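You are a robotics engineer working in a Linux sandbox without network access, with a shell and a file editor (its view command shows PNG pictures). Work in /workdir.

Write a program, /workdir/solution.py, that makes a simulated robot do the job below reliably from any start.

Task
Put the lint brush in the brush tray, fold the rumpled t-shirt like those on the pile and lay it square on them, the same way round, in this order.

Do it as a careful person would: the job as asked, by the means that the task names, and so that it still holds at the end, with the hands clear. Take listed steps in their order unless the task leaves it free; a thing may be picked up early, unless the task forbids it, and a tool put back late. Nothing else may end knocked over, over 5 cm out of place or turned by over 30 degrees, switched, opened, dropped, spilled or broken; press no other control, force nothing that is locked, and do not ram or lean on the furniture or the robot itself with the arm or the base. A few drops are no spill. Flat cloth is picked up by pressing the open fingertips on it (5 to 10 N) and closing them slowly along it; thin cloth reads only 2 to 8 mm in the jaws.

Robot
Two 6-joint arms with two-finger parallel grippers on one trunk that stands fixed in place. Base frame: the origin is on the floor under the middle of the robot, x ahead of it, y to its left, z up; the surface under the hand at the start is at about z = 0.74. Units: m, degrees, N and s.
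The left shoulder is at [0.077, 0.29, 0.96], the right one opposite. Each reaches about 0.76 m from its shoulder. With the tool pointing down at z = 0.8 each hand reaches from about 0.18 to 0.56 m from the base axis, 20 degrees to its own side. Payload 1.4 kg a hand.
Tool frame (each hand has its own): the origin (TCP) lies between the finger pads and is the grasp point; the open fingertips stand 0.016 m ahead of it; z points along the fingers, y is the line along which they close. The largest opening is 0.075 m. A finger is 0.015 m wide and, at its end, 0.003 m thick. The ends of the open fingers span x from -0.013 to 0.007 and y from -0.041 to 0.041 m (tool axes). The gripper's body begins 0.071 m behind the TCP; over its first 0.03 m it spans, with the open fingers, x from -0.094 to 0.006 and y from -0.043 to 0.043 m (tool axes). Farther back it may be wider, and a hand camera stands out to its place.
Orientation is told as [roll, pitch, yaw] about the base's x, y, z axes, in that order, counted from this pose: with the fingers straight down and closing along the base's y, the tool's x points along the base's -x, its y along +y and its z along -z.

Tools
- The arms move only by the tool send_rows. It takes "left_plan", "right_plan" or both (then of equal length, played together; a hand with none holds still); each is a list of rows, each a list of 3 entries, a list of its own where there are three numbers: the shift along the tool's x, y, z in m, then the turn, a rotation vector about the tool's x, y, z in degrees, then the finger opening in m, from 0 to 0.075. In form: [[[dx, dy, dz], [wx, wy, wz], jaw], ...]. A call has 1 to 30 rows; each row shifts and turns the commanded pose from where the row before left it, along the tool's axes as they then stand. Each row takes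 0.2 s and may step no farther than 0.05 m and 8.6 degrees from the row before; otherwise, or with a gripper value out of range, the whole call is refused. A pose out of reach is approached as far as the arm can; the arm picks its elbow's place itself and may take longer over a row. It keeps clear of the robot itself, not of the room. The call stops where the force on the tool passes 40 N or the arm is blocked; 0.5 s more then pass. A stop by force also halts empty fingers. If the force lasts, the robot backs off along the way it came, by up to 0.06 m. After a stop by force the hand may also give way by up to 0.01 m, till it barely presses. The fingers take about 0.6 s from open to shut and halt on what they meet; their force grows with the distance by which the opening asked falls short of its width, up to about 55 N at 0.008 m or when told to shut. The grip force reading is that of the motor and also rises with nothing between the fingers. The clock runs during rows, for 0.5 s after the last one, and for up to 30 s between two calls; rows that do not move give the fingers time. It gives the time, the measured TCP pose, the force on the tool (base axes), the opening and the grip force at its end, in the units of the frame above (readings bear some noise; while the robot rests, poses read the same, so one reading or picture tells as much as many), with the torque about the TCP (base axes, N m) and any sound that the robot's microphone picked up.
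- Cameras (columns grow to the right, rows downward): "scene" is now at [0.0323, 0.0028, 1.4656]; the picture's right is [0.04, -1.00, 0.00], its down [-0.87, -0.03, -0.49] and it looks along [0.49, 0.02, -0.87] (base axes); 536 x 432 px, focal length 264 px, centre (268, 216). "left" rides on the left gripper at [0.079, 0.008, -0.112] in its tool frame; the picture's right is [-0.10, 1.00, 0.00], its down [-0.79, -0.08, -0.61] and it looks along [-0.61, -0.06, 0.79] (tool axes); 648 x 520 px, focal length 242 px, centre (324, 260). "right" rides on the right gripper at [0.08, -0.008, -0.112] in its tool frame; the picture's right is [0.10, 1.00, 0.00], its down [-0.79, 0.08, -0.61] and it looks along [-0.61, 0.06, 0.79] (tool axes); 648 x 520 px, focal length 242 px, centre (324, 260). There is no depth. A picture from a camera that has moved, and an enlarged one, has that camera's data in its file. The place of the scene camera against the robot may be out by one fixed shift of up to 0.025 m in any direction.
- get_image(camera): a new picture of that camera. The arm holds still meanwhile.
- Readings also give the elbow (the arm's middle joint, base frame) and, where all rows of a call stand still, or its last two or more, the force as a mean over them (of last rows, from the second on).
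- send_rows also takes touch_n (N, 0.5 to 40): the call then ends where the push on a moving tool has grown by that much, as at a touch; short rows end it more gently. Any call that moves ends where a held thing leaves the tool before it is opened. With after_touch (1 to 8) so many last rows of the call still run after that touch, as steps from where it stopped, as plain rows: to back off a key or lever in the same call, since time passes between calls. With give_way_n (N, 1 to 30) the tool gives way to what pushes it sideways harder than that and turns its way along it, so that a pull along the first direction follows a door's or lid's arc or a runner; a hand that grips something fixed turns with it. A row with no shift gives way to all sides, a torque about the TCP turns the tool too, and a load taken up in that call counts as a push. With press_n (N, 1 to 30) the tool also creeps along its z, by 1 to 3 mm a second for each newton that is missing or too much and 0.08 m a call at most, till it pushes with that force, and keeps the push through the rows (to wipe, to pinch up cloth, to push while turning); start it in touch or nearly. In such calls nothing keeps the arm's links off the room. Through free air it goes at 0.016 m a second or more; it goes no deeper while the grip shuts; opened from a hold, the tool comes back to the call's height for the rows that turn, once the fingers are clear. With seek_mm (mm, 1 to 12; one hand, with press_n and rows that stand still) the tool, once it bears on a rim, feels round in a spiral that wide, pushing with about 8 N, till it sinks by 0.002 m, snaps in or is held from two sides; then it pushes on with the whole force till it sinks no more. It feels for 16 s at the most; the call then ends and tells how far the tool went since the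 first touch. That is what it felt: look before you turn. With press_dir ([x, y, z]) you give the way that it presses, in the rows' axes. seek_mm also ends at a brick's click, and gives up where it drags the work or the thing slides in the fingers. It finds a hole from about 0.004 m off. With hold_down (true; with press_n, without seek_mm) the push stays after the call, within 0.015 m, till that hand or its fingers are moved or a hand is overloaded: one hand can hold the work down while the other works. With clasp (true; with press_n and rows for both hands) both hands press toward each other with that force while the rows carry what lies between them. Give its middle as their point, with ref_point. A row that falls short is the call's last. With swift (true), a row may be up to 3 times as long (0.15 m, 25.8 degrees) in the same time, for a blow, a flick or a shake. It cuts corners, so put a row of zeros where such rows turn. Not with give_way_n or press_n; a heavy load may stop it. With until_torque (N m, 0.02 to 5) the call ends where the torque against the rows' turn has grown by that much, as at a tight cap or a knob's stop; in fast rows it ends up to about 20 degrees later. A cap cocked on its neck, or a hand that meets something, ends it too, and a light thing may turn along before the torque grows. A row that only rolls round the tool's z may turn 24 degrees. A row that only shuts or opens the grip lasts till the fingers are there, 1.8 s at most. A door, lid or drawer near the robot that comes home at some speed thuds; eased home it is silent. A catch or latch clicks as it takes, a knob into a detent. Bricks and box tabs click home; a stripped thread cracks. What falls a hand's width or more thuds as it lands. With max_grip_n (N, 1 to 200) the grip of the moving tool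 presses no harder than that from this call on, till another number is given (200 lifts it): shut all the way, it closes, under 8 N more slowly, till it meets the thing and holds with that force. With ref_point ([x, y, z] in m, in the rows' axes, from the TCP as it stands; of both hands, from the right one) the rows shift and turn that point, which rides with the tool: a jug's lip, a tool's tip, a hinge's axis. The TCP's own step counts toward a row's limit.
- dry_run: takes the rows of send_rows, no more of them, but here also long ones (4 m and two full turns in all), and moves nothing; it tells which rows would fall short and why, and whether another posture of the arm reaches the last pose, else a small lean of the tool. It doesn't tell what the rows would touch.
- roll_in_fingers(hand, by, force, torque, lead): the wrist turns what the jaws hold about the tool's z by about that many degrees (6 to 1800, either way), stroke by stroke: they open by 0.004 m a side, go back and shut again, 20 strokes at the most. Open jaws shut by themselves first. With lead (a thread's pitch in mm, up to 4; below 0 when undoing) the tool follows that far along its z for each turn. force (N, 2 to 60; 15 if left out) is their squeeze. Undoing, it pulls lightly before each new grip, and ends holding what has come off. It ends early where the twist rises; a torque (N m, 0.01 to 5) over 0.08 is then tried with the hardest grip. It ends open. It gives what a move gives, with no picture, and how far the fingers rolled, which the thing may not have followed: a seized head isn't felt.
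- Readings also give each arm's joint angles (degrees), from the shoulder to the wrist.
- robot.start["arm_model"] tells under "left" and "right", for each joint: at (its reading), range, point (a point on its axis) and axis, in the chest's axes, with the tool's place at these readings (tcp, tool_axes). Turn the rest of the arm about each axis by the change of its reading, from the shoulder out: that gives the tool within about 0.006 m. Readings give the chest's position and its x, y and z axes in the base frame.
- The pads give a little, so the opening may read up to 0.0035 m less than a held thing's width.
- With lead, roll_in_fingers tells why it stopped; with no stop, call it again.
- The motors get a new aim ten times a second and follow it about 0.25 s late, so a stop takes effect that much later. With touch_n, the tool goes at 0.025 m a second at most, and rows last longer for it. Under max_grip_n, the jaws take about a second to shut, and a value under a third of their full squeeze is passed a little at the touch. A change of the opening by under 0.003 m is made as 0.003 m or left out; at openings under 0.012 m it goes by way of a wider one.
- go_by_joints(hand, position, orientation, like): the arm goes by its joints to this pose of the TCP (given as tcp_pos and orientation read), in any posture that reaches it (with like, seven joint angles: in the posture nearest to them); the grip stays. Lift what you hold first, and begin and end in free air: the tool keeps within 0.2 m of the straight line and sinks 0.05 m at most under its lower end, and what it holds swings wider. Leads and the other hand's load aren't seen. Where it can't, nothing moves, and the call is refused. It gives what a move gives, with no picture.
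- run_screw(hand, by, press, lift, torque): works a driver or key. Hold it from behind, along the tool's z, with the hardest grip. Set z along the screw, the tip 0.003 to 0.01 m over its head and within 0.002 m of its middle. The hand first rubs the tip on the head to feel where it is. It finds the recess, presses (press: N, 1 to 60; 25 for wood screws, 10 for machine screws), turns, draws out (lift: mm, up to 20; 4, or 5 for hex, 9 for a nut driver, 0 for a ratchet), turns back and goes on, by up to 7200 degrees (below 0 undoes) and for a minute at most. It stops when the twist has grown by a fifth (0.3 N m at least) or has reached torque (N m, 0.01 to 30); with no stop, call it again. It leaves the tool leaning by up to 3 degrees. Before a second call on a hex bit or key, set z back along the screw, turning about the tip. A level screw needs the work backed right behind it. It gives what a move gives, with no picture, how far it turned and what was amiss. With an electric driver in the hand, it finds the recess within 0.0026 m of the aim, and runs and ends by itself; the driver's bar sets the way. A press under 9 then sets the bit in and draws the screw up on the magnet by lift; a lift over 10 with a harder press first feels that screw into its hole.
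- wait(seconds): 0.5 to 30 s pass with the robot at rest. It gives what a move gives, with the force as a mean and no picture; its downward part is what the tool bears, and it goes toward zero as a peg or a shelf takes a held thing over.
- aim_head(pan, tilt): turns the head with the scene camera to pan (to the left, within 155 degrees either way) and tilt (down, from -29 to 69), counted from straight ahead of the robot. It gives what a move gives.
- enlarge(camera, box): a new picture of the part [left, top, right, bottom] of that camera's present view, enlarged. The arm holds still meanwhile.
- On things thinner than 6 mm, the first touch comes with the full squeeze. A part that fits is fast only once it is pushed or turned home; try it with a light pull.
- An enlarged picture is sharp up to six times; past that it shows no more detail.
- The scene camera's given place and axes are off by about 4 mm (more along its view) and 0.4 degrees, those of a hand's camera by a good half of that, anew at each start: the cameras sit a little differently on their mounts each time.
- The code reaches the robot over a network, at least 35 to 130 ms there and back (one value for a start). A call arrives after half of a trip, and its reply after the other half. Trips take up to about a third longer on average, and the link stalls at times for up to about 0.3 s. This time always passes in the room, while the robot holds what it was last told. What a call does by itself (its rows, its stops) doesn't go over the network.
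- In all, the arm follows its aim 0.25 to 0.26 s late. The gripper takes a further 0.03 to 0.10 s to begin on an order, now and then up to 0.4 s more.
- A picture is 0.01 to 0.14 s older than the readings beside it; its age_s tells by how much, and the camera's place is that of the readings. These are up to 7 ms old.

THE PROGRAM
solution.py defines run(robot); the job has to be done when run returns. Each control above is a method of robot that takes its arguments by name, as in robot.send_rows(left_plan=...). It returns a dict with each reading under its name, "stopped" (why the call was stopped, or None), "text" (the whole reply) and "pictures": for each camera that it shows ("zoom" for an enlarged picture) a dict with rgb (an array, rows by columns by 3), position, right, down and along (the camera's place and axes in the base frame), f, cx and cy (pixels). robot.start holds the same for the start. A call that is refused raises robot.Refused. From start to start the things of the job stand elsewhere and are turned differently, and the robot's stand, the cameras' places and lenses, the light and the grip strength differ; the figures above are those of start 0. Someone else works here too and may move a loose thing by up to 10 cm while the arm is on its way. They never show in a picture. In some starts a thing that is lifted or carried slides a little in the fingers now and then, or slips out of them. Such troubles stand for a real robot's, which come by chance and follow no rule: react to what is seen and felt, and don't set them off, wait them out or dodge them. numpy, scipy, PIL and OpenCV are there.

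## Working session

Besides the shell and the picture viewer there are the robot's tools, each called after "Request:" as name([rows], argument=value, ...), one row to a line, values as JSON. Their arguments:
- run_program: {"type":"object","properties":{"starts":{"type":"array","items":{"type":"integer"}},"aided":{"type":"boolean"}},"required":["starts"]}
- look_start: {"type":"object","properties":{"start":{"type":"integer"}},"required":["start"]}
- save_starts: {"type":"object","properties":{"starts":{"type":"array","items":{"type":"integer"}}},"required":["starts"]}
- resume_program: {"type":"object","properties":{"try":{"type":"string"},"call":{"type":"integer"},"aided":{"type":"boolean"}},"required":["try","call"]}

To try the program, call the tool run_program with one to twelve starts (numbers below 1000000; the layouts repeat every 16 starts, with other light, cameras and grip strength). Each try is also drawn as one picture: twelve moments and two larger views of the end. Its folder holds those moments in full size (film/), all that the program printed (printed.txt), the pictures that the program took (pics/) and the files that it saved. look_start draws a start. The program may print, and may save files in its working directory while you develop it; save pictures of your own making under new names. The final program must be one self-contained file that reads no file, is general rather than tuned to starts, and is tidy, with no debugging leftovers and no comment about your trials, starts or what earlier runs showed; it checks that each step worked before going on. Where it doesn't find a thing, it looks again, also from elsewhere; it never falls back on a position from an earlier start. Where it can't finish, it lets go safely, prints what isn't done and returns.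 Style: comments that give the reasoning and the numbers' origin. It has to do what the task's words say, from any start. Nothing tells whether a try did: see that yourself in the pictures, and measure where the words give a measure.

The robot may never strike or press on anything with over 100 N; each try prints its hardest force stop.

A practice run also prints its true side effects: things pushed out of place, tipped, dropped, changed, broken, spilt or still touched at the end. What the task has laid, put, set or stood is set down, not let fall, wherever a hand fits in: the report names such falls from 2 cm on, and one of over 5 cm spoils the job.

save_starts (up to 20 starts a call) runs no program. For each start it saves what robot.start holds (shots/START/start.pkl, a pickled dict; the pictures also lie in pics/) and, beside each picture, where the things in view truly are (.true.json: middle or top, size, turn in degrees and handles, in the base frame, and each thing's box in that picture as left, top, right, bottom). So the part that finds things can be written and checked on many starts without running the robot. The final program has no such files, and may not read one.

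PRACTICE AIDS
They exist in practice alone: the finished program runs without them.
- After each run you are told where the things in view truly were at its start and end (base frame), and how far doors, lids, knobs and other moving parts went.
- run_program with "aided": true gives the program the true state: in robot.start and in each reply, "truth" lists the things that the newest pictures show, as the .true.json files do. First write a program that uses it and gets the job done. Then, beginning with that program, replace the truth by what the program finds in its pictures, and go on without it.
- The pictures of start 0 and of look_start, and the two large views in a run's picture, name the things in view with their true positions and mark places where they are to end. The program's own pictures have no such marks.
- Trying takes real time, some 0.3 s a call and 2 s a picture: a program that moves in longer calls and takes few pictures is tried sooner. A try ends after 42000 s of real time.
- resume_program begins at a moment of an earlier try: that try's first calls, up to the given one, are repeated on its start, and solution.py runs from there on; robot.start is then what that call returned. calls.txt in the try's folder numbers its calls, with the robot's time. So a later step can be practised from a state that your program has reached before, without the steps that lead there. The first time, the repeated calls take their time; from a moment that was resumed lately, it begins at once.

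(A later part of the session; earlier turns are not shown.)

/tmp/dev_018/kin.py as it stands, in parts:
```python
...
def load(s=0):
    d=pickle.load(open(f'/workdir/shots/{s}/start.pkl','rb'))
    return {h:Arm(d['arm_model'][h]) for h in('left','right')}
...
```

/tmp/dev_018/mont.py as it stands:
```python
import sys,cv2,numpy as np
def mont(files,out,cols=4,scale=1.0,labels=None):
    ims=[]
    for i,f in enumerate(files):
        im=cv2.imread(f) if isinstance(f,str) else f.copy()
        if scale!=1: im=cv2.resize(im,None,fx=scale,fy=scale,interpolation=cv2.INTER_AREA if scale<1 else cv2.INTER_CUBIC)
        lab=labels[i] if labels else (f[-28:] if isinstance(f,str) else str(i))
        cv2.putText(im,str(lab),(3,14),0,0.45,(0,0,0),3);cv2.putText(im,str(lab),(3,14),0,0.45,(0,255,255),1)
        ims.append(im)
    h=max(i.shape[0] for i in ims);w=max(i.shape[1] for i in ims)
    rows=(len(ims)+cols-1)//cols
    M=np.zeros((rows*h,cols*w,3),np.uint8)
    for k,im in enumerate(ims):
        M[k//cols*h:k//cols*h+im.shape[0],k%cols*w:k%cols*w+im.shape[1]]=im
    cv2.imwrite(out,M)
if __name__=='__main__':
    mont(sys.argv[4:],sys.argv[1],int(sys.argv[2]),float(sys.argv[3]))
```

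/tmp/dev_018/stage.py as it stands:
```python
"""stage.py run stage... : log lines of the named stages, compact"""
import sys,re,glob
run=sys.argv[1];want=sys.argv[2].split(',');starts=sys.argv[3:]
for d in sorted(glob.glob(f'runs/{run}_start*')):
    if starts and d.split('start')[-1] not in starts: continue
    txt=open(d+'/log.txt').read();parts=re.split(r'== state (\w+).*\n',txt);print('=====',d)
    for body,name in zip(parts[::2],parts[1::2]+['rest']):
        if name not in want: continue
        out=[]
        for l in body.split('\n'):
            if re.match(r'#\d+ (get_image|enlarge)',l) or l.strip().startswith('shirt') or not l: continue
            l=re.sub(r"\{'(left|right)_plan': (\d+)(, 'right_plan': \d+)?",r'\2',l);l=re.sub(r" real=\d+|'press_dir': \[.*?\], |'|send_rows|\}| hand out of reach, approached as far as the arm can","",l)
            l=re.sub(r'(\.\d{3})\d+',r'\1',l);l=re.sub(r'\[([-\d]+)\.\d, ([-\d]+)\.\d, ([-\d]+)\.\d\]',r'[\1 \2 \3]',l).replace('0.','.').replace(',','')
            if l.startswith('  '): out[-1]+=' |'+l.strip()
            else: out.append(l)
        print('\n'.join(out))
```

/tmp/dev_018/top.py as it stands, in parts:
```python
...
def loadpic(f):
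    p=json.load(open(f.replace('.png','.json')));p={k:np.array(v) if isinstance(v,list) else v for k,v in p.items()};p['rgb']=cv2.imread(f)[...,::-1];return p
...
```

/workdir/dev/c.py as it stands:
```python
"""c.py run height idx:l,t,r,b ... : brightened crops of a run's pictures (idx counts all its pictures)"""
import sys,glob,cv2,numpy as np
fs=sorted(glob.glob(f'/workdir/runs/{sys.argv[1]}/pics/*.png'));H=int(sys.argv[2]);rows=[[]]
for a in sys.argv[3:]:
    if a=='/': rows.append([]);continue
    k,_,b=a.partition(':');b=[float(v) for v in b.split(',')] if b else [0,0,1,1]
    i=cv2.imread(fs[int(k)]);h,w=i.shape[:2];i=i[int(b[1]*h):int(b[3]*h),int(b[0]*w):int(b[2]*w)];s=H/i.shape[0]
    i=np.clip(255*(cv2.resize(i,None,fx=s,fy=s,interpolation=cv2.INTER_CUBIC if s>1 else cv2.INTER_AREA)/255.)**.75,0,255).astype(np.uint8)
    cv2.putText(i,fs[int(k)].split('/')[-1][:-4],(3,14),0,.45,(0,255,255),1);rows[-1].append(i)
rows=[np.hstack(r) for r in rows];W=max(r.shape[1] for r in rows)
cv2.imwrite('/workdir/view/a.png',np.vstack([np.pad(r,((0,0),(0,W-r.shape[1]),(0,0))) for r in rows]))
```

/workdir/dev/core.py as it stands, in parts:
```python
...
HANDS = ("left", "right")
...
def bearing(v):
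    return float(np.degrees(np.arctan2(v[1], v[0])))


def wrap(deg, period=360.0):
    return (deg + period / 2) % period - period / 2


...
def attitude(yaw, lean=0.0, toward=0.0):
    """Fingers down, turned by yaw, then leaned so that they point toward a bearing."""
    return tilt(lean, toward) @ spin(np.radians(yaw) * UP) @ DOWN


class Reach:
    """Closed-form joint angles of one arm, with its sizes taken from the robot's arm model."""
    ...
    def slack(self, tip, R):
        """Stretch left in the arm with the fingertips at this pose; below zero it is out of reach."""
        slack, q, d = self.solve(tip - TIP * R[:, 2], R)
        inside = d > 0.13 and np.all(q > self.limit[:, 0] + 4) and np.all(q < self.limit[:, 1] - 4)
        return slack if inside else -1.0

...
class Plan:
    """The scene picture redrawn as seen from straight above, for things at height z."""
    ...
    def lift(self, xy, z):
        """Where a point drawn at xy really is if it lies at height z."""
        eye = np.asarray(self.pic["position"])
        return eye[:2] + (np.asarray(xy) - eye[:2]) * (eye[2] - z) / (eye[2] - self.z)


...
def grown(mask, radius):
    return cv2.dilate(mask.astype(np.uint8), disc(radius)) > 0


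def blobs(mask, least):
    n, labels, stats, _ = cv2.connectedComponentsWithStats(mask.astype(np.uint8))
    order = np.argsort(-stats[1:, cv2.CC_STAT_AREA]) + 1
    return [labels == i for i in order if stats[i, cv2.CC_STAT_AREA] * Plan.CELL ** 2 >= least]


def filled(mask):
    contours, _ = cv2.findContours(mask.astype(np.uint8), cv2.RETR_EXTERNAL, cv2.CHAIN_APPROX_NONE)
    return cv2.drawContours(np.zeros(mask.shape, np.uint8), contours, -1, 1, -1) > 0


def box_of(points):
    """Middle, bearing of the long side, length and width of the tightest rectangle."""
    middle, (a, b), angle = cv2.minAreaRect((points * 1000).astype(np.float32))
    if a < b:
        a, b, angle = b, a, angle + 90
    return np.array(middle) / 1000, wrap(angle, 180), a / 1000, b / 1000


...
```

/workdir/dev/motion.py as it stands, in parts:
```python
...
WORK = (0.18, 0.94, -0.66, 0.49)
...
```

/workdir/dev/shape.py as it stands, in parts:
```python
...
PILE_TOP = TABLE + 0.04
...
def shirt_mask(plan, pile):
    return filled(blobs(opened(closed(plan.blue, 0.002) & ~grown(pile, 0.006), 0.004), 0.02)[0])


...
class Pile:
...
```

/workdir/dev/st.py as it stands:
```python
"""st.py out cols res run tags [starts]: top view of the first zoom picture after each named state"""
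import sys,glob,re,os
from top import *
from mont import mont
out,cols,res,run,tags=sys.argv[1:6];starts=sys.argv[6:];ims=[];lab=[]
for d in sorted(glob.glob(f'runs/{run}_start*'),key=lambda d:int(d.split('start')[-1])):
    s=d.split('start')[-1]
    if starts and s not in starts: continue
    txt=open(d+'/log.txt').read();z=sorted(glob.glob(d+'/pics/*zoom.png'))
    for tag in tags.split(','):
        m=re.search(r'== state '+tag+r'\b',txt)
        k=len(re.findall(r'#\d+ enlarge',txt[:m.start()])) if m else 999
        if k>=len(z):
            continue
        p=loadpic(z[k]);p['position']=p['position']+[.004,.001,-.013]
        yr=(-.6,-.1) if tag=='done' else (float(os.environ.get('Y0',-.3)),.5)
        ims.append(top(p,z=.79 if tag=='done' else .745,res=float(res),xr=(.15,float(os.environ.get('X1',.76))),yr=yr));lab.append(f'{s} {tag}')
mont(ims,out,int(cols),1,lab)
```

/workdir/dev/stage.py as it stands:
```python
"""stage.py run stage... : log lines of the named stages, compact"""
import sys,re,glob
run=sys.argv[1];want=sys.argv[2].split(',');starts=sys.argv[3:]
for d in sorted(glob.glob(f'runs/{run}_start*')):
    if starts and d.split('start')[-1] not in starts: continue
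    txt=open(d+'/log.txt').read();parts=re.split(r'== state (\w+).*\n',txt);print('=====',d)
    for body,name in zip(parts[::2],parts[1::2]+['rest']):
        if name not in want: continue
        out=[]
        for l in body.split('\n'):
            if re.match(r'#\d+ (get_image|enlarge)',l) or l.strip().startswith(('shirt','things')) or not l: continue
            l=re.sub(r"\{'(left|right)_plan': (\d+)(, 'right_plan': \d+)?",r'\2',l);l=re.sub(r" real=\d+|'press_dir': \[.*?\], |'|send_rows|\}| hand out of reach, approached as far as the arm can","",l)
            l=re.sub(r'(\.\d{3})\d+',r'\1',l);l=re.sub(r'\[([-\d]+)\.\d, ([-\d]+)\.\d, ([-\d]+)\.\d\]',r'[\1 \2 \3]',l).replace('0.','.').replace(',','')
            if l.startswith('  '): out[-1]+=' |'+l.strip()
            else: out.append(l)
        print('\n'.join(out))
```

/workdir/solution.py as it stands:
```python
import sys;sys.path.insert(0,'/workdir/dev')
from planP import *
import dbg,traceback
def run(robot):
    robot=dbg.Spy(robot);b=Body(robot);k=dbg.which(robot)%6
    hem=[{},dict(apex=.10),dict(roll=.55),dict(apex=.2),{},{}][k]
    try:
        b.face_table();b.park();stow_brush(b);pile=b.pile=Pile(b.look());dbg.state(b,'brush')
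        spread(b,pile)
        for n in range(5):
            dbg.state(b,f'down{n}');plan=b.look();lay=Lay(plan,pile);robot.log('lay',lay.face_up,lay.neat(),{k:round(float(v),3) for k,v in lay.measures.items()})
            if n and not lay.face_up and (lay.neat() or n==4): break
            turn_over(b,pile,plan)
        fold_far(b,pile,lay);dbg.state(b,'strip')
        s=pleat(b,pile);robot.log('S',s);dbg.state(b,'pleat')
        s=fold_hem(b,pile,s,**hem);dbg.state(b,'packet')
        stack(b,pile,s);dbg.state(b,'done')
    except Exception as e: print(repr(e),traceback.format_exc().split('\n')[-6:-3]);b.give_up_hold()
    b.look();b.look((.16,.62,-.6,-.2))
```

View /workdir/view/a.png

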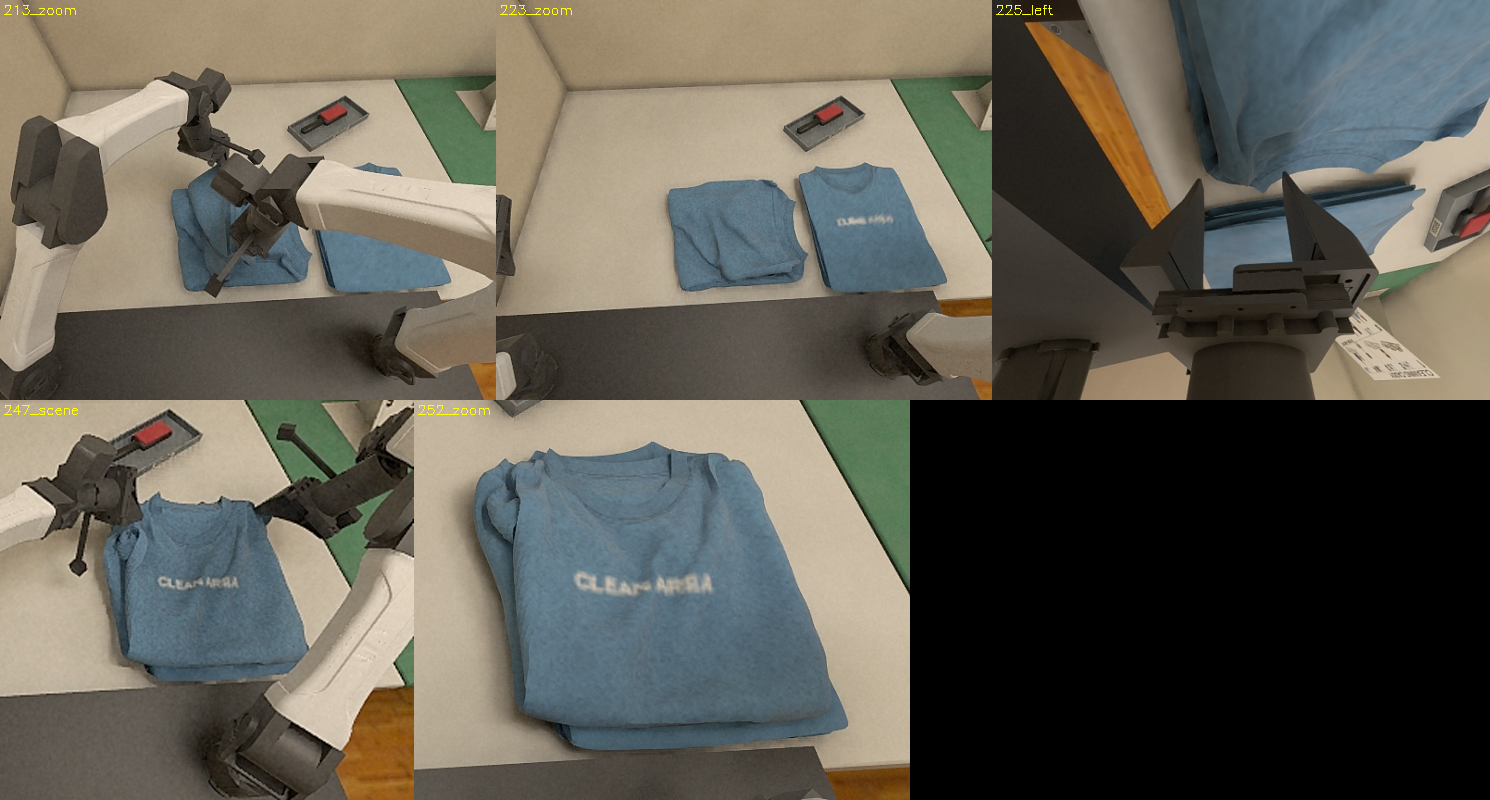

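```bash
cd /workdir; grep -n "^def \|\"\"\"" dev/planQ.py dev/planD.py; sed -n '/^def stack/,$p' dev/planQ.py | head -60; ls runs | sed 's/_start.*//' | uniq -c | awk '{printf "%s(%s) ",$2,$1}'; ls *.md notes* 2>/dev/null
```

```text
dev/planQ.py:4:def fold_far(body, pile, grip_out=0.165, short=0.03, extra=0.0, end_lean=38, rise=0.7):
dev/planQ.py:24:        """part: 1 at the grip, 0 over the fold, -1 at the mirrored grip."""
dev/planQ.py:40:def corners_of(plan, mask, end):
dev/planQ.py:41:    """A strip's near and far corners at one end (-1: right, 1: left), and its direction."""
dev/planQ.py:46:def fold_collar(body, pile, yaw=50, turn_y=-0.21, fold_y=-0.222, size=0.36):
dev/planQ.py:96:def hem_of(plan, middle, axis, across):
dev/planQ.py:97:    """The middle of the strip's left end."""
dev/planQ.py:105:def stack(body, pile, below=0.04):
dev/planD.py:4:def hang(body, pile, right_yaw=15, line_yaws=(-20, 50)):
dev/planD.py:21:def lay_strip(body, line, lag=0.018, near=0.255, width=0.286, out=0.6, top=1.32, low=0.0, bulge=0.03):
dev/planD.py:36:def fold_onto_pile(body, pile, length=0.365):
dev/planD.py:49:def carry_folded(body, pile, spots, length):
def stack(body, pile, below=0.04):
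    plan = body.look()
    plan = Plan(plan.pic, TABLE + 0.012, plan.area)
    mask = shirt_mask(plan, pile.mask)
    edge, axis, across, (near, far) = corners_of(plan, mask, 1)
    sides = ends_of_line(plan, mask, (near + far) / 2 - below * axis, across)
    turned = bearing(across)
    body.robot.log('packet', round(turned, 1), near, far, 'size', np.ptp(edge @ axis).round(3), np.ptp(edge @ across).round(3), sides)
    grips = {"left": Grip(sides[0], across, turned - 90, 0.014, 0.056, dip=12), "right": Grip(sides[1], -across, turned + 90, 0.014, 0.056, dip=10)}
    spots = take(body, plan, pile, {"right": grips["right"]}, force=8)
    spots.update(take(body, plan, pile, {"left": grips["left"]}, force=8))
    body.robot.log('spots', spots, body.touch)
    middle = ((near + far) / 2 @ across) * across + ((edge @ axis).max() + (edge @ axis).min()) / 2 * axis
    ahead = heading(wrap(pile.yaw, 180))
    left = np.array([-ahead[1], ahead[0]])
    goals = {h: pile.middle + body.offset() + ((g.xy - middle) @ axis) * ahead - ((g.xy - middle) @ across) * left for h, g in grips.items()}
    hang = np.mean([g.xy @ axis for g in grips.values()]) - (edge @ axis).min()
    span = np.linalg.norm(spots["right"] - spots["left"]) - 0.004
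    mid, first = (spots["left"] + spots["right"]) / 2, bearing(spots["right"] - spots["left"])
    end, last = (goals["left"] + goals["right"]) / 2, bearing(goals["right"] - goals["left"])
    body.robot.log('carry', spots, goals, round(hang, 3))

    def go(stops, step, **how):
        ways = {h: [] for h in HANDS}
        for xy, z, turn, pitch, inward in stops:
            ways["left"].append((at(xy - span / 2 * heading(turn), z), tilt(pitch[0], turn + 90) @ tilt(inward[0], turn) @ attitude(turn - 70), None))
            ways["right"].append((at(xy + span / 2 * heading(turn), z), tilt(pitch[1], turn + 90) @ tilt(inward[1], turn + 180) @ attitude(turn + 90), None))
        body.must(ways, step=step, **how)

    high = PILE_TOP + hang + 0.04
    start = end - (hang - 0.016) * ahead
    go([(mid - 0.03 * axis, 0.85, first, (0, 38), (15, 10)), (mid - 0.1 * axis, 0.94, first, (0, 35), (20, 10))], 0.03)
    body.look()
    go([(mid - 0.15 * axis, 1.06, first, (0, 40), (20, 10)), (mid - 0.18 * axis + [0.01, 0], high, first - 10, (0, 40), (20, 15))], 0.03)
    body.robot.get_image(camera="scene")
    go([(np.array([0.34, -0.28]), high, -50, (0, 40), (40, 15)), (end * [0, 1] + [0.28, 0], high, last, (0, 25), (75, -10)), (start, high, last, (0, 0), (80, -20))], 0.03, rest=2)
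    body.robot.get_image(camera="scene")
    body.robot.get_image(camera="right")
    go([(start, high - 0.035, last, (0, 0), (80, -20)), (start + 0.05 * ahead, high - 0.075, last, (20, 25), (75, -5)), (end - 0.06 * ahead, PILE_TOP + 0.11, last, (40, 40), (45, 20)),
        (end - 0.01 * ahead, PILE_TOP + 0.06, last, (30, 35), (38, 25)), (end, PILE_TOP + 0.025, last, (20, 20), (42, 30))], 0.025)
    body.robot.get_image(camera="scene")
    body.robot.get_image(camera="right")
    body.release({"left": 0.025 * left, "right": -0.025 * left}, opening=0.03)
    body.go({"left": (np.array([0.3, 0.0, 0.98]), attitude(-90), None), "right": (np.array([0.3, -0.52, 0.96]), attitude(-20), None)})
    body.park()
002(1) 003(1) 004(1) 005(8) 006(3) 007(6) 008(6) 009(6) 010(6) 011(1) 012(1) 013(6) 014(1) 015(6) 016(6) 017(1) 018(6) 019(3) 020(6) 021(1) 022(3) 023(1) 024(1) 025(1) 026(1) 027(1) 028(1) 029(1) 030(1) 031(6) 032(6) 033(1) 034(1) 035(1) 036(1) 037(1) 038(1) 039(1) 040(1) 041(1) 042(1) 043(1) 044(1) 045(1) 046(1) 047(6) 
```

```bash
cd /workdir; for s in 0 4; do awk '/== state down4/{p=1} /== state strip/{p=1} p&&/shirt|== state/{print}' runs/047_start$s/log.txt | uniq | tail -n 19 | cut -c1-170; done; python3 dev/c.py 047_start0 420 -10 -6:.3,.2,.8,.8 -5:.3,.2,.9,.8 -4:.45,.3,1,1
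```

```text
== state down4 after call 141
      shirt [[0.32, 0.408, 0.747], [0.54, 0.43, 0.742], [0.651, -0.084, 0.741], [0.395, -0.14, 0.751]] neck [0.371, -0.237, 0.742] open 0.69 top 0.777 {}
      shirt [[0.319, 0.408, 0.746], [0.438, 0.43, 0.77], [0.435, -0.094, 0.781], [0.395, -0.138, 0.751]] neck [0.372, -0.236, 0.742] open 0.54 top 0.809 {}
== state strip after call 157
      shirt [[0.319, 0.408, 0.746], [0.387, 0.423, 0.75], [0.416, -0.102, 0.76], [0.396, -0.139, 0.748]] neck [0.372, -0.236, 0.742] open 0.51 top 0.779 {}
== state pleat after call 170
      shirt [[0.325, 0.185, 0.746], [0.399, 0.198, 0.75], [0.411, -0.091, 0.76], [0.389, -0.128, 0.747]] neck [0.363, -0.223, 0.742] open 0.34 top 0.799 {}
      shirt [[0.289, -0.066, 0.831], [0.468, -0.053, 0.828], [0.411, -0.091, 0.76], [0.389, -0.128, 0.748]] neck [0.363, -0.223, 0.742] open 0.26 top 0.917 {}
      shirt [[0.278, -0.133, 0.749], [0.475, -0.139, 0.759], [0.412, -0.093, 0.757], [0.389, -0.128, 0.746]] neck [0.363, -0.223, 0.742] open 0.26 top 0.81 {}
      shirt [[0.278, -0.133, 0.749], [0.476, -0.138, 0.751], [0.412, -0.093, 0.757], [0.39, -0.128, 0.747]] neck [0.363, -0.223, 0.742] open 0.26 top 0.801 {}
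== state packet after call 189
      shirt [[0.278, -0.133, 0.749], [0.476, -0.138, 0.751], [0.412, -0.093, 0.757], [0.39, -0.128, 0.747]] neck [0.363, -0.223, 0.742] open 0.26 top 0.801 {}
      shirt [[0.269, -0.019, 0.984], [0.475, -0.047, 1.005], [0.414, -0.046, 0.941], [0.39, -0.054, 0.954]] neck [0.364, -0.088, 1.046] open 0.1 top 1.072 {}
      shirt [[0.39, 0.113, 1.007], [0.391, -0.126, 1.024], [0.383, -0.058, 0.962], [0.389, -0.005, 0.907]] neck [0.416, -0.021, 1.073] open 0.08 top 1.1 {}
      shirt [[0.174, -0.269, 1.062], [0.193, -0.505, 1.074], [0.184, -0.436, 1.014], [0.184, -0.384, 0.958]] neck [0.234, -0.398, 1.098] open 0.09 top 1.13 {}
      shirt [[0.423, -0.279, 0.792], [0.441, -0.512, 0.795], [0.373, -0.445, 0.804], [0.323, -0.393, 0.784]] neck [0.507, -0.405, 0.813] open 0.26 top 0.854 {}
== state done after call 216
      shirt [[0.416, -0.276, 0.799], [0.438, -0.509, 0.794], [0.371, -0.443, 0.804], [0.323, -0.393, 0.784]] neck [0.506, -0.401, 0.781] open 0.27 top 0.831 {}
== state strip after call 106
      shirt [[0.302, 0.398, 0.746], [0.355, 0.41, 0.756], [0.431, -0.15, 0.759], [0.415, -0.138, 0.749]] neck [0.399, -0.243, 0.742] open 0.49 top 0.781 {}
== state pleat after call 117
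      shirt [[0.32, 0.196, 0.746], [0.38, 0.207, 0.75], [0.427, -0.142, 0.759], [0.41, -0.13, 0.75]] neck [0.391, -0.236, 0.742] open 0.34 top 0.794 {}
      shirt [[0.299, -0.07, 0.858], [0.447, -0.055, 0.888], [0.427, -0.142, 0.759], [0.41, -0.13, 0.75]] neck [0.391, -0.236, 0.742] open 0.26 top 0.925 {}
      shirt [[0.276, -0.192, 0.748], [0.477, -0.141, 0.77], [0.428, -0.144, 0.755], [0.41, -0.131, 0.748]] neck [0.391, -0.236, 0.742] open 0.25 top 0.812 {}
      shirt [[0.276, -0.193, 0.75], [0.477, -0.139, 0.768], [0.428, -0.144, 0.754], [0.41, -0.131, 0.749]] neck [0.391, -0.237, 0.742] open 0.26 top 0.796 {}
== state packet after call 136
      shirt [[0.276, -0.193, 0.75], [0.477, -0.139, 0.768], [0.428, -0.144, 0.754], [0.41, -0.131, 0.749]] neck [0.391, -0.237, 0.742] open 0.26 top 0.796 {}
      shirt [[0.269, -0.042, 1.037], [0.463, -0.072, 0.98], [0.324, -0.166, 0.741], [0.268, -0.095, 0.86]] neck [0.252, -0.149, 0.948] open 0.15 top 1.09 {}
      shirt [[0.395, 0.109, 1.061], [0.393, -0.079, 0.995], [0.292, -0.04, 0.741], [0.33, 0.074, 0.893]] neck [0.364, 0.015, 0.967] open 0.11 top 1.113 {}
      shirt [[0.218, -0.263, 1.084], [0.214, -0.442, 1.031], [0.223, -0.239, 0.741], [0.167, -0.277, 0.921]] neck [0.199, -0.346, 0.985] open 0.1 top 1.115 {}
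      shirt [[0.473, -0.269, 0.814], [0.423, -0.451, 0.786], [0.222, -0.24, 0.741], [0.309, -0.249, 0.826]] neck [0.366, -0.343, 0.81] open 0.24 top 0.856 {}
== state done after call 165
      shirt [[0.481, -0.258, 0.788], [0.421, -0.444, 0.789], [0.222, -0.24, 0.741], [0.306, -0.248, 0.825]] neck [0.361, -0.342, 0.803] open 0.25 top 0.847 {}
```

View /workdir/view/a.png

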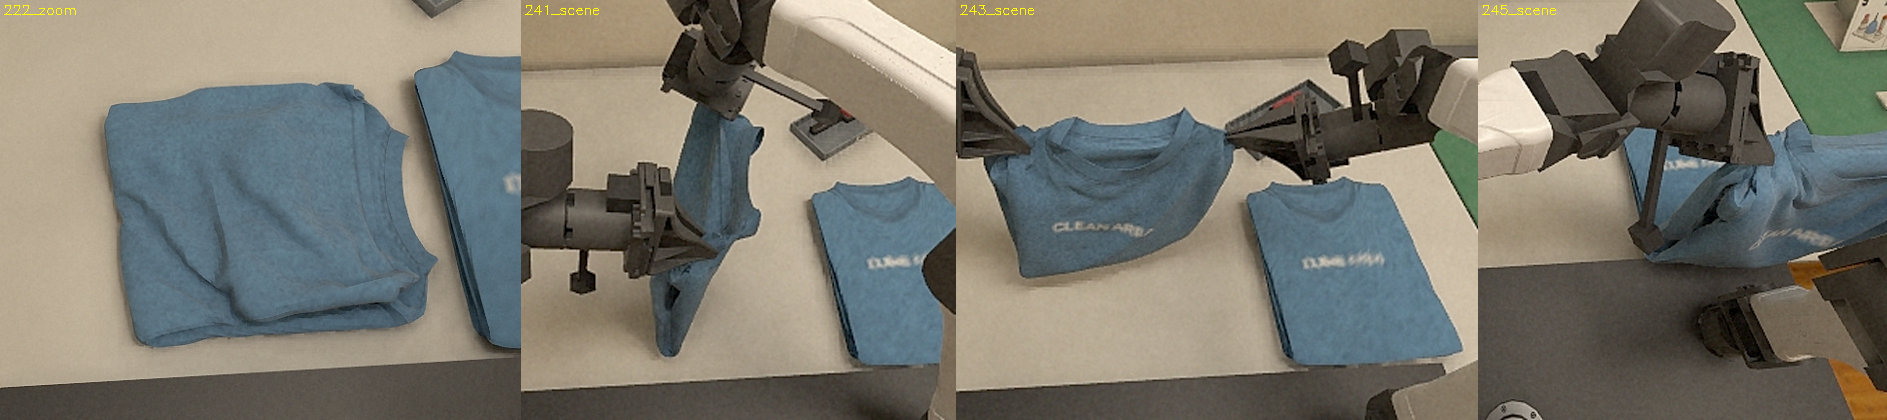

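```bash
cd /workdir; sed -n '36,81p' dev/planD.py | cut -c1-200; for r in $(seq 17 46); do d=$(ls -d runs/0${r}_start* | head -1); echo "$r $(basename $d) $(grep -o 'from plan[A-Z]\|from cloth' $d/solution.py | head -1) $(grep -o 'fold_[a-z_]*(\|stack(\|pleat(\|carry_[a-z]*(\|lay_strip(' $d/solution.py | sort -u | tr -d '(' | tr '\n' ' ')"; done
```

```text
def fold_onto_pile(body, pile, length=0.365):
    plan = body.look()
    mask = shirt_mask(plan, pile.mask)
    edge, near, far, axis, across = strip_of(plan, mask)
    middle = (near[0] + far[0]) / 2
    middle = middle + axis * ((edge @ axis).min() + length - middle @ axis)
    sides = ends_of_line(plan, mask, middle, across)
    body.robot.log('strip', round(bearing(near[1]), 1), round(bearing(far[1]), 1), round((far[0] - near[0]) @ across, 3), round(np.ptp(edge @ axis), 3), sides)
    grips = {"left": Grip(sides[1], -across, bearing(across) - 80, 0.01, 0.048, dip=5), "right": Grip(sides[0], across, -57, 0.008, 0.048, dip=5, lean=28)}
    spots = take(body, plan, pile, grips)
    carry_folded(body, pile, spots, length)


def carry_folded(body, pile, spots, length):
    span = np.linalg.norm(spots["right"] - spots["left"]) + 0.004
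    mid = (spots["left"] + spots["right"]) / 2
    ahead = heading(wrap(pile.yaw, 180))
    first, last = bearing(spots["left"] - spots["right"]), bearing(ahead) + 90
    end = pile.middle + body.offset() - (length / 2 - 0.008) * ahead
    touch = end + (length - 0.008) * ahead
    body.robot.log('carry', spots, end, touch, span)

    def go(stops, step, **how):
        ways = {h: [] for h in HANDS}
        for xy, z, turn, left, right in stops:
            ways["left"].append((at(xy + span / 2 * heading(turn), z), left, None))
            ways["right"].append((at(xy - span / 2 * heading(turn), z), right, None))
        body.go(ways, step=step, **how)

    high = PILE_TOP + length + 0.035
    go([(mid - [0, 0.06], 0.83, first, attitude(-80), attitude(-57, 30, 115)), (mid - [0.01, 0.19], 0.99, first + 5, attitude(-75), attitude(-45, 30, 80)),
        (np.array([0.38, -0.24]), high, 25, attitude(-60), attitude(-25, 30, 30))], 0.03)
    body.robot.get_image(camera="scene")
    go([(np.array([0.44, -0.34]), high, 60, attitude(-35), attitude(0, 30)), (touch - 0.03 * ahead, high, last, attitude(-20), attitude(20, 40))], 0.03, rest=2)
    body.robot.get_image(camera="scene")
    body.robot.get_image(camera="right")
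    go([(touch, PILE_TOP + length + 0.01, last, attitude(-20), attitude(20, 40)), (touch, PILE_TOP + length - 0.02, last, attitude(-20), attitude(20, 40))], 0.015)
    body.robot.get_image(camera="scene")
    L = lambda back: tilt(back, 180) @ tilt(40, -90) @ attitude(-15)
    Rr = lambda back: tilt(back, 180) @ tilt(15, 90) @ attitude(25)
    go([(touch - 0.17 * ahead, PILE_TOP + length - 0.17, last, L(0), Rr(0)), (end + 0.06 * ahead, PILE_TOP + 0.1, last, L(25), Rr(20)),
        (end, PILE_TOP + 0.045, last, L(30), Rr(25)), (end, PILE_TOP + 0.018, last, L(30), Rr(25))], [0.025, 0.025, 0.02, 0.015])
    body.robot.get_image(camera="scene")
    body.release({"left": 0.012 * Y, "right": -0.012 * Y})
    body.go({"left": (np.array([0.3, 0.0, 0.98]), attitude(-45), None), "right": (np.array([0.27, -0.52, 0.96]), attitude(-10), None)})
    body.park()
17 017_start1 from cloth 
18 018_start0 from cloth fold_far fold_over stack 
19 019_start0 from cloth 
20 020_start0 from cloth fold_far fold_over stack 
21 021_start4 from cloth fold_over stack 
22 022_start0 from cloth 
23 023_start4 from cloth fold_over stack 
24 024_start4 from cloth fold_over stack 
25 025_start4 from cloth fold_hem pleat stack 
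26 026_start0 from cloth 
27 027_start4 from cloth 
28 028_start4 from cloth fold_hem pleat stack 
29 029_start4 from cloth fold_hem pleat stack 
30 030_start4 from cloth 
31 031_start0 from cloth fold_far fold_hem pleat stack 
32 032_start0 from planD fold_onto_pile lay_strip 
33 033_start0 from planQ fold_collar fold_far stack 
34 034_start0 from planQ fold_collar fold_far stack 
35 035_start0 from planQ fold_collar fold_far stack 
36 036_start0 from planP fold_far fold_hem pleat stack 
37 037_start0 from planP fold_hem stack 
38 038_start0 from planP fold_hem stack 
39 039_start0 from planP fold_hem stack 
40 040_start0 from planP stack 
41 041_start0 from planP stack 
42 042_start0 from planP stack 
43 043_start0 from planP stack 
44 044_start0 from planP fold_hem stack 
45 045_start0 from planP fold_hem stack 
46 046_start0 from planP fold_hem stack 
```

```bash
cd /workdir; for s in 0 1 2 3 4 5; do echo $s $(grep -c . runs/032_start$s/log.txt) $(grep -o '== state [a-z0-9]*' runs/032_start$s/log.txt | tr '\n' ' ' | sed 's/== state//g') $(ls runs/032_start$s/pics/*.png | tail -9 | xargs -n1 basename | tr '\n' ' '); done; cd dev; python3 - <<'E'
import glob,cv2,numpy as np
rows=[]
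for s in range(6):
    z=sorted(glob.glob(f'/workdir/runs/032_start{s}/pics/*zoom.png'))
    rows.append(cv2.resize(cv2.imread(z[-1]),(400,320)))
cv2.imwrite('/workdir/view/a.png',np.vstack([np.hstack(rows[:3]),np.hstack(rows[3:])]))
E
```

```text
0 336 brush down up strip done 130_left.png 131_right.png 139_scene.png 141_scene.png 142_right.png 144_scene.png 146_scene.png 150_zoom.png 151_zoom.png
1 347 brush down up strip done 132_left.png 133_right.png 142_scene.png 144_scene.png 145_right.png 147_scene.png 149_scene.png 153_zoom.png 154_zoom.png
2 341 brush down up strip done 131_left.png 132_right.png 141_scene.png 143_scene.png 144_right.png 146_scene.png 148_scene.png 152_zoom.png 153_zoom.png
3 335 brush down up strip done 130_left.png 131_right.png 140_scene.png 142_scene.png 143_right.png 145_scene.png 147_scene.png 151_zoom.png 152_zoom.png
4 307 brush down up strip done 114_left.png 115_right.png 123_scene.png 125_scene.png 126_right.png 128_scene.png 130_scene.png 134_zoom.png 135_zoom.png
5 363 brush down up strip done 136_left.png 137_right.png 146_scene.png 148_scene.png 149_right.png 151_scene.png 153_scene.png 157_zoom.png 158_zoom.png
```

View /workdir/view/a.png

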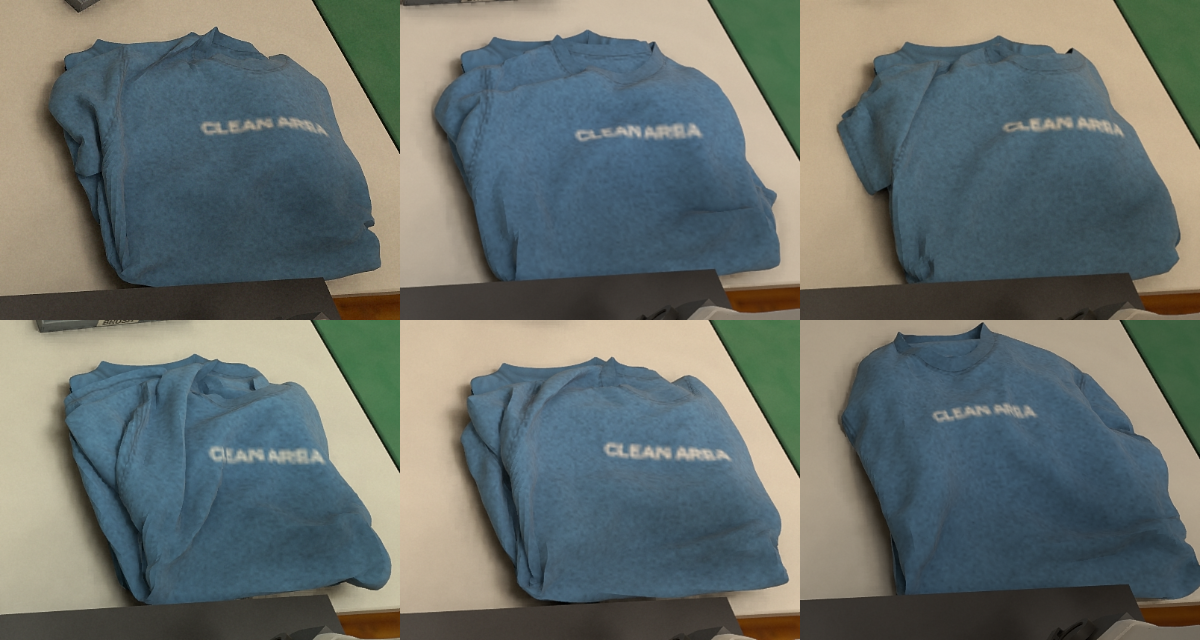

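```bash
cd /workdir/dev; python3 - <<'E'
import pickle,numpy as np
from core import *
s=pickle.load(open('/workdir/shots/1/start.pkl','rb'))
r={h:Reach(s['arm_model'][h],s['chest position']) for h in HANDS}
print(r['left'].upper,r['left'].fore,r['left'].neck,r['left'].tool,r['left'].shoulder,r['left'].limit)
for x in(.43,.45,.48,.51,.53,.55):
  for y in(-.275,-.295):
    o=[]
    for tw in(-90,-75,-60):
        ok=[l for l in range(0,91,2) if r['left'].slack(np.array([x,y,.785]),attitude(tw,l,tw))>.008]
        o.append(ok[0] if ok else None)
    print(x,y,o)
for st in range(0,16,3):
    s=pickle.load(open(f'/workdir/shots/{st}/start.pkl','rb'));print(st,s['chest position'],np.round(s['arm_model']['left']['point'][0],3))
E
```

```text
0.26400299240728303 0.25219480565626246 0.07404791908970555 [ 4.40287798e-02 -5.29666303e-06  1.66318597e-01] [0.02003921 0.96      ] [[ -88.   88.]
 [   2.  178.]
 [-118.  118.]]
0.43 -0.275 [56, 50, 48]
0.43 -0.295 [62, 54, 52]
0.45 -0.275 [62, 54, 50]
0.45 -0.295 [68, 58, 56]
0.48 -0.275 [72, 60, 56]
0.48 -0.295 [None, 66, 62]
0.51 -0.275 [None, 68, 62]
0.51 -0.295 [None, 78, 68]
0.53 -0.275 [None, 78, 68]
0.53 -0.295 [None, None, 76]
0.55 -0.275 [None, None, 76]
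0.55 -0.295 [None, None, None]
0 [-0.0, -0.0, 0.9599] [ 0.06   0.3   -0.041]
3 [0.0001, 0.0001, 0.9599] [ 0.06   0.3   -0.041]
6 [0.0, -0.0, 0.96] [ 0.06   0.3   -0.041]
9 [-0.0, -0.0001, 0.9601] [ 0.06   0.3   -0.041]
12 [0.0, -0.0, 0.9601] [ 0.06   0.3   -0.041]
15 [-0.0001, 0.0, 0.9601] [ 0.06   0.3   -0.041]
```

```bash
cd /workdir; python3 dev/stage.py 047 packet 0 | cut -c1-220; grep -h "^far\|^strip\|^packet\|^lay" runs/047_start[0124]/log.txt | cut -c1-260; X1=.62 python3 dev/st.py view/a.png 4 .0016 047 strip,packet 0 1 2 4
```

```text
===== runs/047_start0
hem [.226 .206] [.464 .218]
#172  25 t=309.5 |l [.452 .205 .817] [-5 -0 -86] F [-3 2 0] w .044 g .0 |r [.239 .173 .810] [-6 -41 97] F [-1 -7 1] w .058 g .0
sight left [.459 .206] [ .002 -.008] .007
sight right [.233 .194] [.007 .001] .013
#175  2 t=31.8 |l [.465 .198 .779] [-5 -0 -86] F [-4 3 1] w .044 g .0 |r [.238 .175 .782] [-7 -42 98] F [-0 -3 3] w .043 g .0
#176  1 t=311.5 |r [.236 .168 .776] [-7 -42 98] F [1 0 2] w .043 g .1
#177  2 t=312.5 |l [.470 .196 .758] [-4 -0 -86] F [0 0 1] w .044 g .1 |r [.238 .172 .759] [-8 -43 98] F [0 0 2] w .043 g .1
#178  10 press_n: 6 max_grip_n: 35 t=316.4 |l [.462 .200 .754] [-3 0 -86] F [3 -1 8] w .002 g 34.3 |r [.247 .192 .759] [-12 -46 101] F [-1 -5 8] w .003 g 34.2
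#179  2 t=317.4 |l [.448 .205 .792] [-6 1 -86] F [-0 0 -2] w .002 g 34.2 |r [.237 .170 .788] [-7 -41 97] F [1 1 -2] w .003 g 33.6
spots {left: array([.460 .197]) right: array([.239 .195]) {left: array([.461 .200 .738]) right: array([.248 .204 .748 ])
#180  24 t=322.8 |l [.466 -.039 .899] [-16 3 59] F [-0 2 -0] w .002 g 33.6 |r [.254 -.057 .908] [9 -9 -44] F [2 4 0] w .003 g 34.1
#182  8 t=325.1 |l [.479 -.166 .807] [-26 6 54] F [-1 2 1] w .002 g 33.5 |r [.266 -.187 .800] [0 -0 -67] F [3 0 0] w .003 g 34.1
#183  1 t=325.8 |l [.476 -.168 .793] [-25 6 54] F [-9 9 1] w .002 g 32.8 |r [.260 -.188 .796] [0 -0 -67] F [4 0 -0] w .003 g 34.1
#184  1 t=326.6 |l [.478 -.171 .793] [-26 6 54] F [-9 8 2] w .002 g 33.2
#186  2 t=327.6 |l [.479 -.173 .778] [-26 6 54] F [-3 2 2] w .002 g 33.6 |r [.262 -.188 .779] [1 -0 -67] F [-2 -0 3] w .003 g 34.4
#187  8 t=33.4 |l [.466 -.170 .853] [-26 6 55] F [12 -11 -0] w .024 g .1 |r [.255 -.202 .865] [-0 -0 -67] F [-0 0 -3] w .024 g .2
#188  16 t=334.1 |l [.193 .331 1.028] [0 -15 0] F [2 -2 2] w .074 g .1 |r [.181 -.483 1.004] [-0 -10 -49] F [4 -3 3] w .074 g .0
lay False False {'area': 0.25, 'skew': -3.061, 'wide': 0.39, 'collar': 0.092, 'sleeve': 0.071, 'rough': 0.015, 'turned': -1.124, 'white': 0.0}
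lay False False {'area': 0.262, 'skew': 2.491, 'wide': 0.36, 'collar': 0.143, 'sleeve': 0.09, 'rough': 0.014, 'turned': 1.007, 'white': 19.0}
lay False False {'area': 0.259, 'skew': 4.05, 'wide': 0.354, 'collar': 0.136, 'sleeve': 0.08, 'rough': 0.015, 'turned': 0.348, 'white': 0.0}
lay True False {'area': 0.256, 'skew': 2.584, 'wide': 0.355, 'collar': 0.151, 'sleeve': 0.075, 'rough': 0.014, 'turned': 0.608, 'white': 59.0}
lay False False {'area': 0.248, 'skew': 2.705, 'wide': 0.343, 'collar': 0.145, 'sleeve': 0.07, 'rough': 0.014, 'turned': 1.015, 'white': 0.0}
far [ 0.513 -0.25 ] 93.8 neck 0.145 corner [0.56  0.448] [ 0.658 -0.078]
strip 92.7 [array([ 0.22972839, -0.23543683]), array([ 0.5182234 , -0.20560149])] [0.34316222 0.43275453] [0.284, 0.285, 0.281, 0.278, 0.277, 0.275, 0.269, 0.26, 0.249, 0.235]
packet 2.7 size 0.351 0.306 (array([ 0.2190256 , -0.18277784]), array([ 0.51070132, -0.16902005])) [ 0.37397589 -0.22051916]
lay False False {'area': 0.242, 'skew': -5.416, 'wide': 0.387, 'collar': 0.095, 'sleeve': 0.101, 'rough': 0.012, 'turned': -1.97, 'white': 0.0}
lay False False {'area': 0.252, 'skew': 4.7, 'wide': 0.339, 'collar': 0.145, 'sleeve': 0.085, 'rough': 0.01, 'turned': 0.223, 'white': 38.0}
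lay False False {'area': 0.245, 'skew': 9.229, 'wide': 0.315, 'collar': 0.144, 'sleeve': 0.068, 'rough': 0.013, 'turned': 1.003, 'white': 0.0}
lay False False {'area': 0.239, 'skew': 4.186, 'wide': 0.333, 'collar': 0.133, 'sleeve': 0.04, 'rough': 0.013, 'turned': 0.155, 'white': 0.0}
lay False False {'area': 0.234, 'skew': 8.179, 'wide': 0.308, 'collar': 0.144, 'sleeve': 0.053, 'rough': 0.014, 'turned': 1.556, 'white': 0.0}
far [ 0.527 -0.234] 94.3 neck 0.144 corner [0.534 0.452] [ 0.654 -0.052]
strip 94.1 [array([ 0.24497668, -0.22558308]), array([ 0.53974946, -0.18134455])] [0.34685116 0.438926  ] [0.286, 0.29, 0.282, 0.276, 0.272, 0.27, 0.268, 0.256, 0.235, 0.071]
packet 4.1 size 0.328 0.298 (array([ 0.22958294, -0.16988363]), array([ 0.52484285, -0.14896512])) [ 0.39236307 -0.20346381]
lay False False {'area': 0.228, 'skew': -2.745, 'wide': 0.374, 'collar': 0.08, 'sleeve': 0.025, 'rough': 0.014, 'turned': -2.939, 'white': 0.0}
lay True False {'area': 0.26, 'skew': 3.742, 'wide': 0.355, 'collar': 0.157, 'sleeve': 0.089, 'rough': 0.011, 'turned': 0.438, 'white': 107.0}
lay False False {'area': 0.246, 'skew': 2.982, 'wide': 0.338, 'collar': 0.131, 'sleeve': 0.082, 'rough': 0.013, 'turned': -0.52, 'white': 0.0}
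lay True False {'area': 0.246, 'skew': 3.756, 'wide': 0.336, 'collar': 0.142, 'sleeve': 0.065, 'rough': 0.011, 'turned': 0.114, 'white': 120.0}
lay False False {'area': 0.242, 'skew': 3.915, 'wide': 0.34, 'collar': 0.13, 'sleeve': 0.084, 'rough': 0.012, 'turned': -1.06, 'white': 0.0}
far [ 0.499 -0.267] 90.6 neck 0.13 corner [0.582 0.406] [ 0.662 -0.108]
strip 91.6 [array([ 0.25245104, -0.2408696 ]), array([ 0.51115978, -0.23377189])] [0.36410905 0.40843682] [0.241, 0.253, 0.255, 0.255, 0.259, 0.261, 0.251, 0.247, 0.235, 0.067]
packet 1.6 size 0.349 0.296 (array([ 0.23562711, -0.19630973]), array([ 0.50852465, -0.18883123])) [ 0.38180541 -0.23732074]
lay False False {'area': 0.247, 'skew': -4.309, 'wide': 0.403, 'collar': 0.077, 'sleeve': 0.062, 'rough': 0.012, 'turned': -0.001, 'white': 0.0}
lay True True {'area': 0.276, 'skew': 3.314, 'wide': 0.37, 'collar': 0.164, 'sleeve': 0.108, 'rough': 0.01, 'turned': -0.074, 'white': 137.0}
lay False True {'area': 0.264, 'skew': 3.467, 'wide': 0.357, 'collar': 0.145, 'sleeve': 0.119, 'rough': 0.012, 'turned': 1.419, 'white': 0.0}
far [ 0.517 -0.259] 94.2 neck 0.145 corner [0.574 0.426] [ 0.672 -0.122]
strip 93.1 [array([ 0.25158768, -0.24966217]), array([ 0.51844862, -0.22746564])] [0.34884712 0.42244718] [0.256, 0.26, 0.263, 0.265, 0.265, 0.265, 0.262, 0.256, 0.245, 0.239]
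packet 3.1 size 0.338 0.287 (array([ 0.237776  , -0.20155379]), array([ 0.50837117, -0.18674661])) [ 0.38501815 -0.23856391]
```

View /workdir/view/a.png

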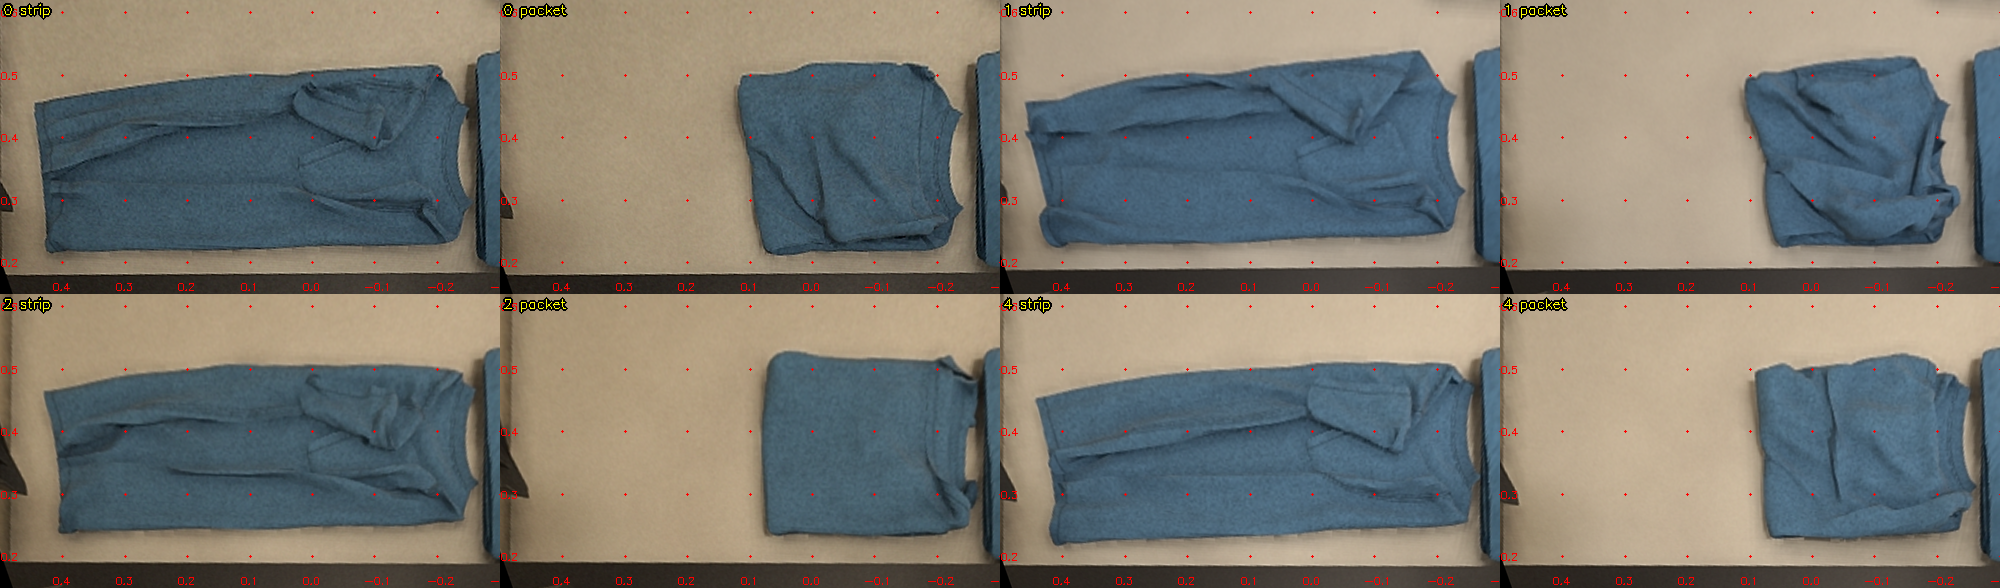

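```bash
cd /workdir/dev; cat >> shape.py <<'E'


def find_print(plan, region, z):
    """Middle and bearing of the white lettering on a shirt's chest, if it shows within the region."""
    inner = ~grown(~region, 0.016)
    around = cv2.medianBlur(np.clip(100 * plan.blueness + 100, 0, 255).astype(np.uint8), 31) / 100 - 1
    light = cv2.medianBlur(np.clip(200 * plan.light, 0, 255).astype(np.uint8), 31) / 200
    white = inner & (plan.blueness < 0.72 * around) & (plan.light > 1.2 * light)
    for word in blobs(grown(white, 0.014), 0.002)[:1]:
        points = plan.lift(plan.xy[word & white], z)
        middle, yaw, length, width = box_of(points)
        if length > 0.06:
            return middle, bearing(np.linalg.svd(points - points.mean(0), full_matrices=False)[2][0]), length
    return None
E
python3 - <<'E'
import glob,pickle
from top import loadpic
from shape import *
from motion import WORK
def P(f,area=WORK):
    p=loadpic(f);p['position']=p['position']+np.array([.004,.001,-.013]);return Plan(p,.745,area)
for s in range(6):
    z=sorted(glob.glob(f'../runs/047_start{s}/pics/*zoom.png'));pl=P(z[4]);pile=Pile(pl);pr=find_print(pl,pile.mask,PILE_TOP)
    print(s,'pile',pile.middle.round(3),round(pile.yaw,1),round(pile.length,3),round(pile.width,3),'print',(pr[0]-pile.middle).round(3),round(wrap(pr[1]-90,180),1),round(pr[2],3))
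    o=[]
    for f in z[5:-2]:
        pl=P(f)
        try: r=find_print(pl,shirt_mask(pl,pile.mask),.745)
        except Exception as e: r=None
        o.append(r and round(r[2],2))
    print('   ',o)
    if s==0:
        pl=P(z[-1],(.16,.62,-.6,-.2));r=find_print(pl,filled(blobs(pl.blue,.02)[0]),.805);print('final',(r[0]-pile.middle).round(3),round(wrap(r[1]-90,180),1),r[2])
E
```

```text
0 pile [ 0.364 -0.395] 0.0 0.36 0.285 print [-0.007  0.003] 1.7 0.145
    [0.07, None, None, None, None, None, None, None, None, None, None, None, None, None]
final [-0.023  0.027] -3.2 0.14133476257324218
1 pile [ 0.369 -0.39 ] 0.9 0.357 0.283 print [-0.005  0.002] 1.8 0.145
    [0.07, 0.07, None, None, None, None, None, None, None, None, None, None, None, None, None]
2 pile [ 0.361 -0.404] 0.4 0.353 0.283 print [-0.004  0.002] 1.1 0.143
    [0.07, None, None, 0.06, None, 0.06, None, None, None, None, None, None, None, None]
3 pile [ 0.364 -0.399] 0.8 0.359 0.288 print [-0.005  0.001] 1.7 0.145
    [None, None, None, None, None]
4 pile [ 0.359 -0.4  ] 0.5 0.354 0.283 print [-0.003  0.001] 1.2 0.143
    [None, None, 0.07, None, None, None, None, None, None, None, None]
5 pile [ 0.375 -0.406] 0.0 0.362 0.289 print [-0.005  0.002] 1.1 0.147
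    [0.07, None, None, 0.07, None]
```

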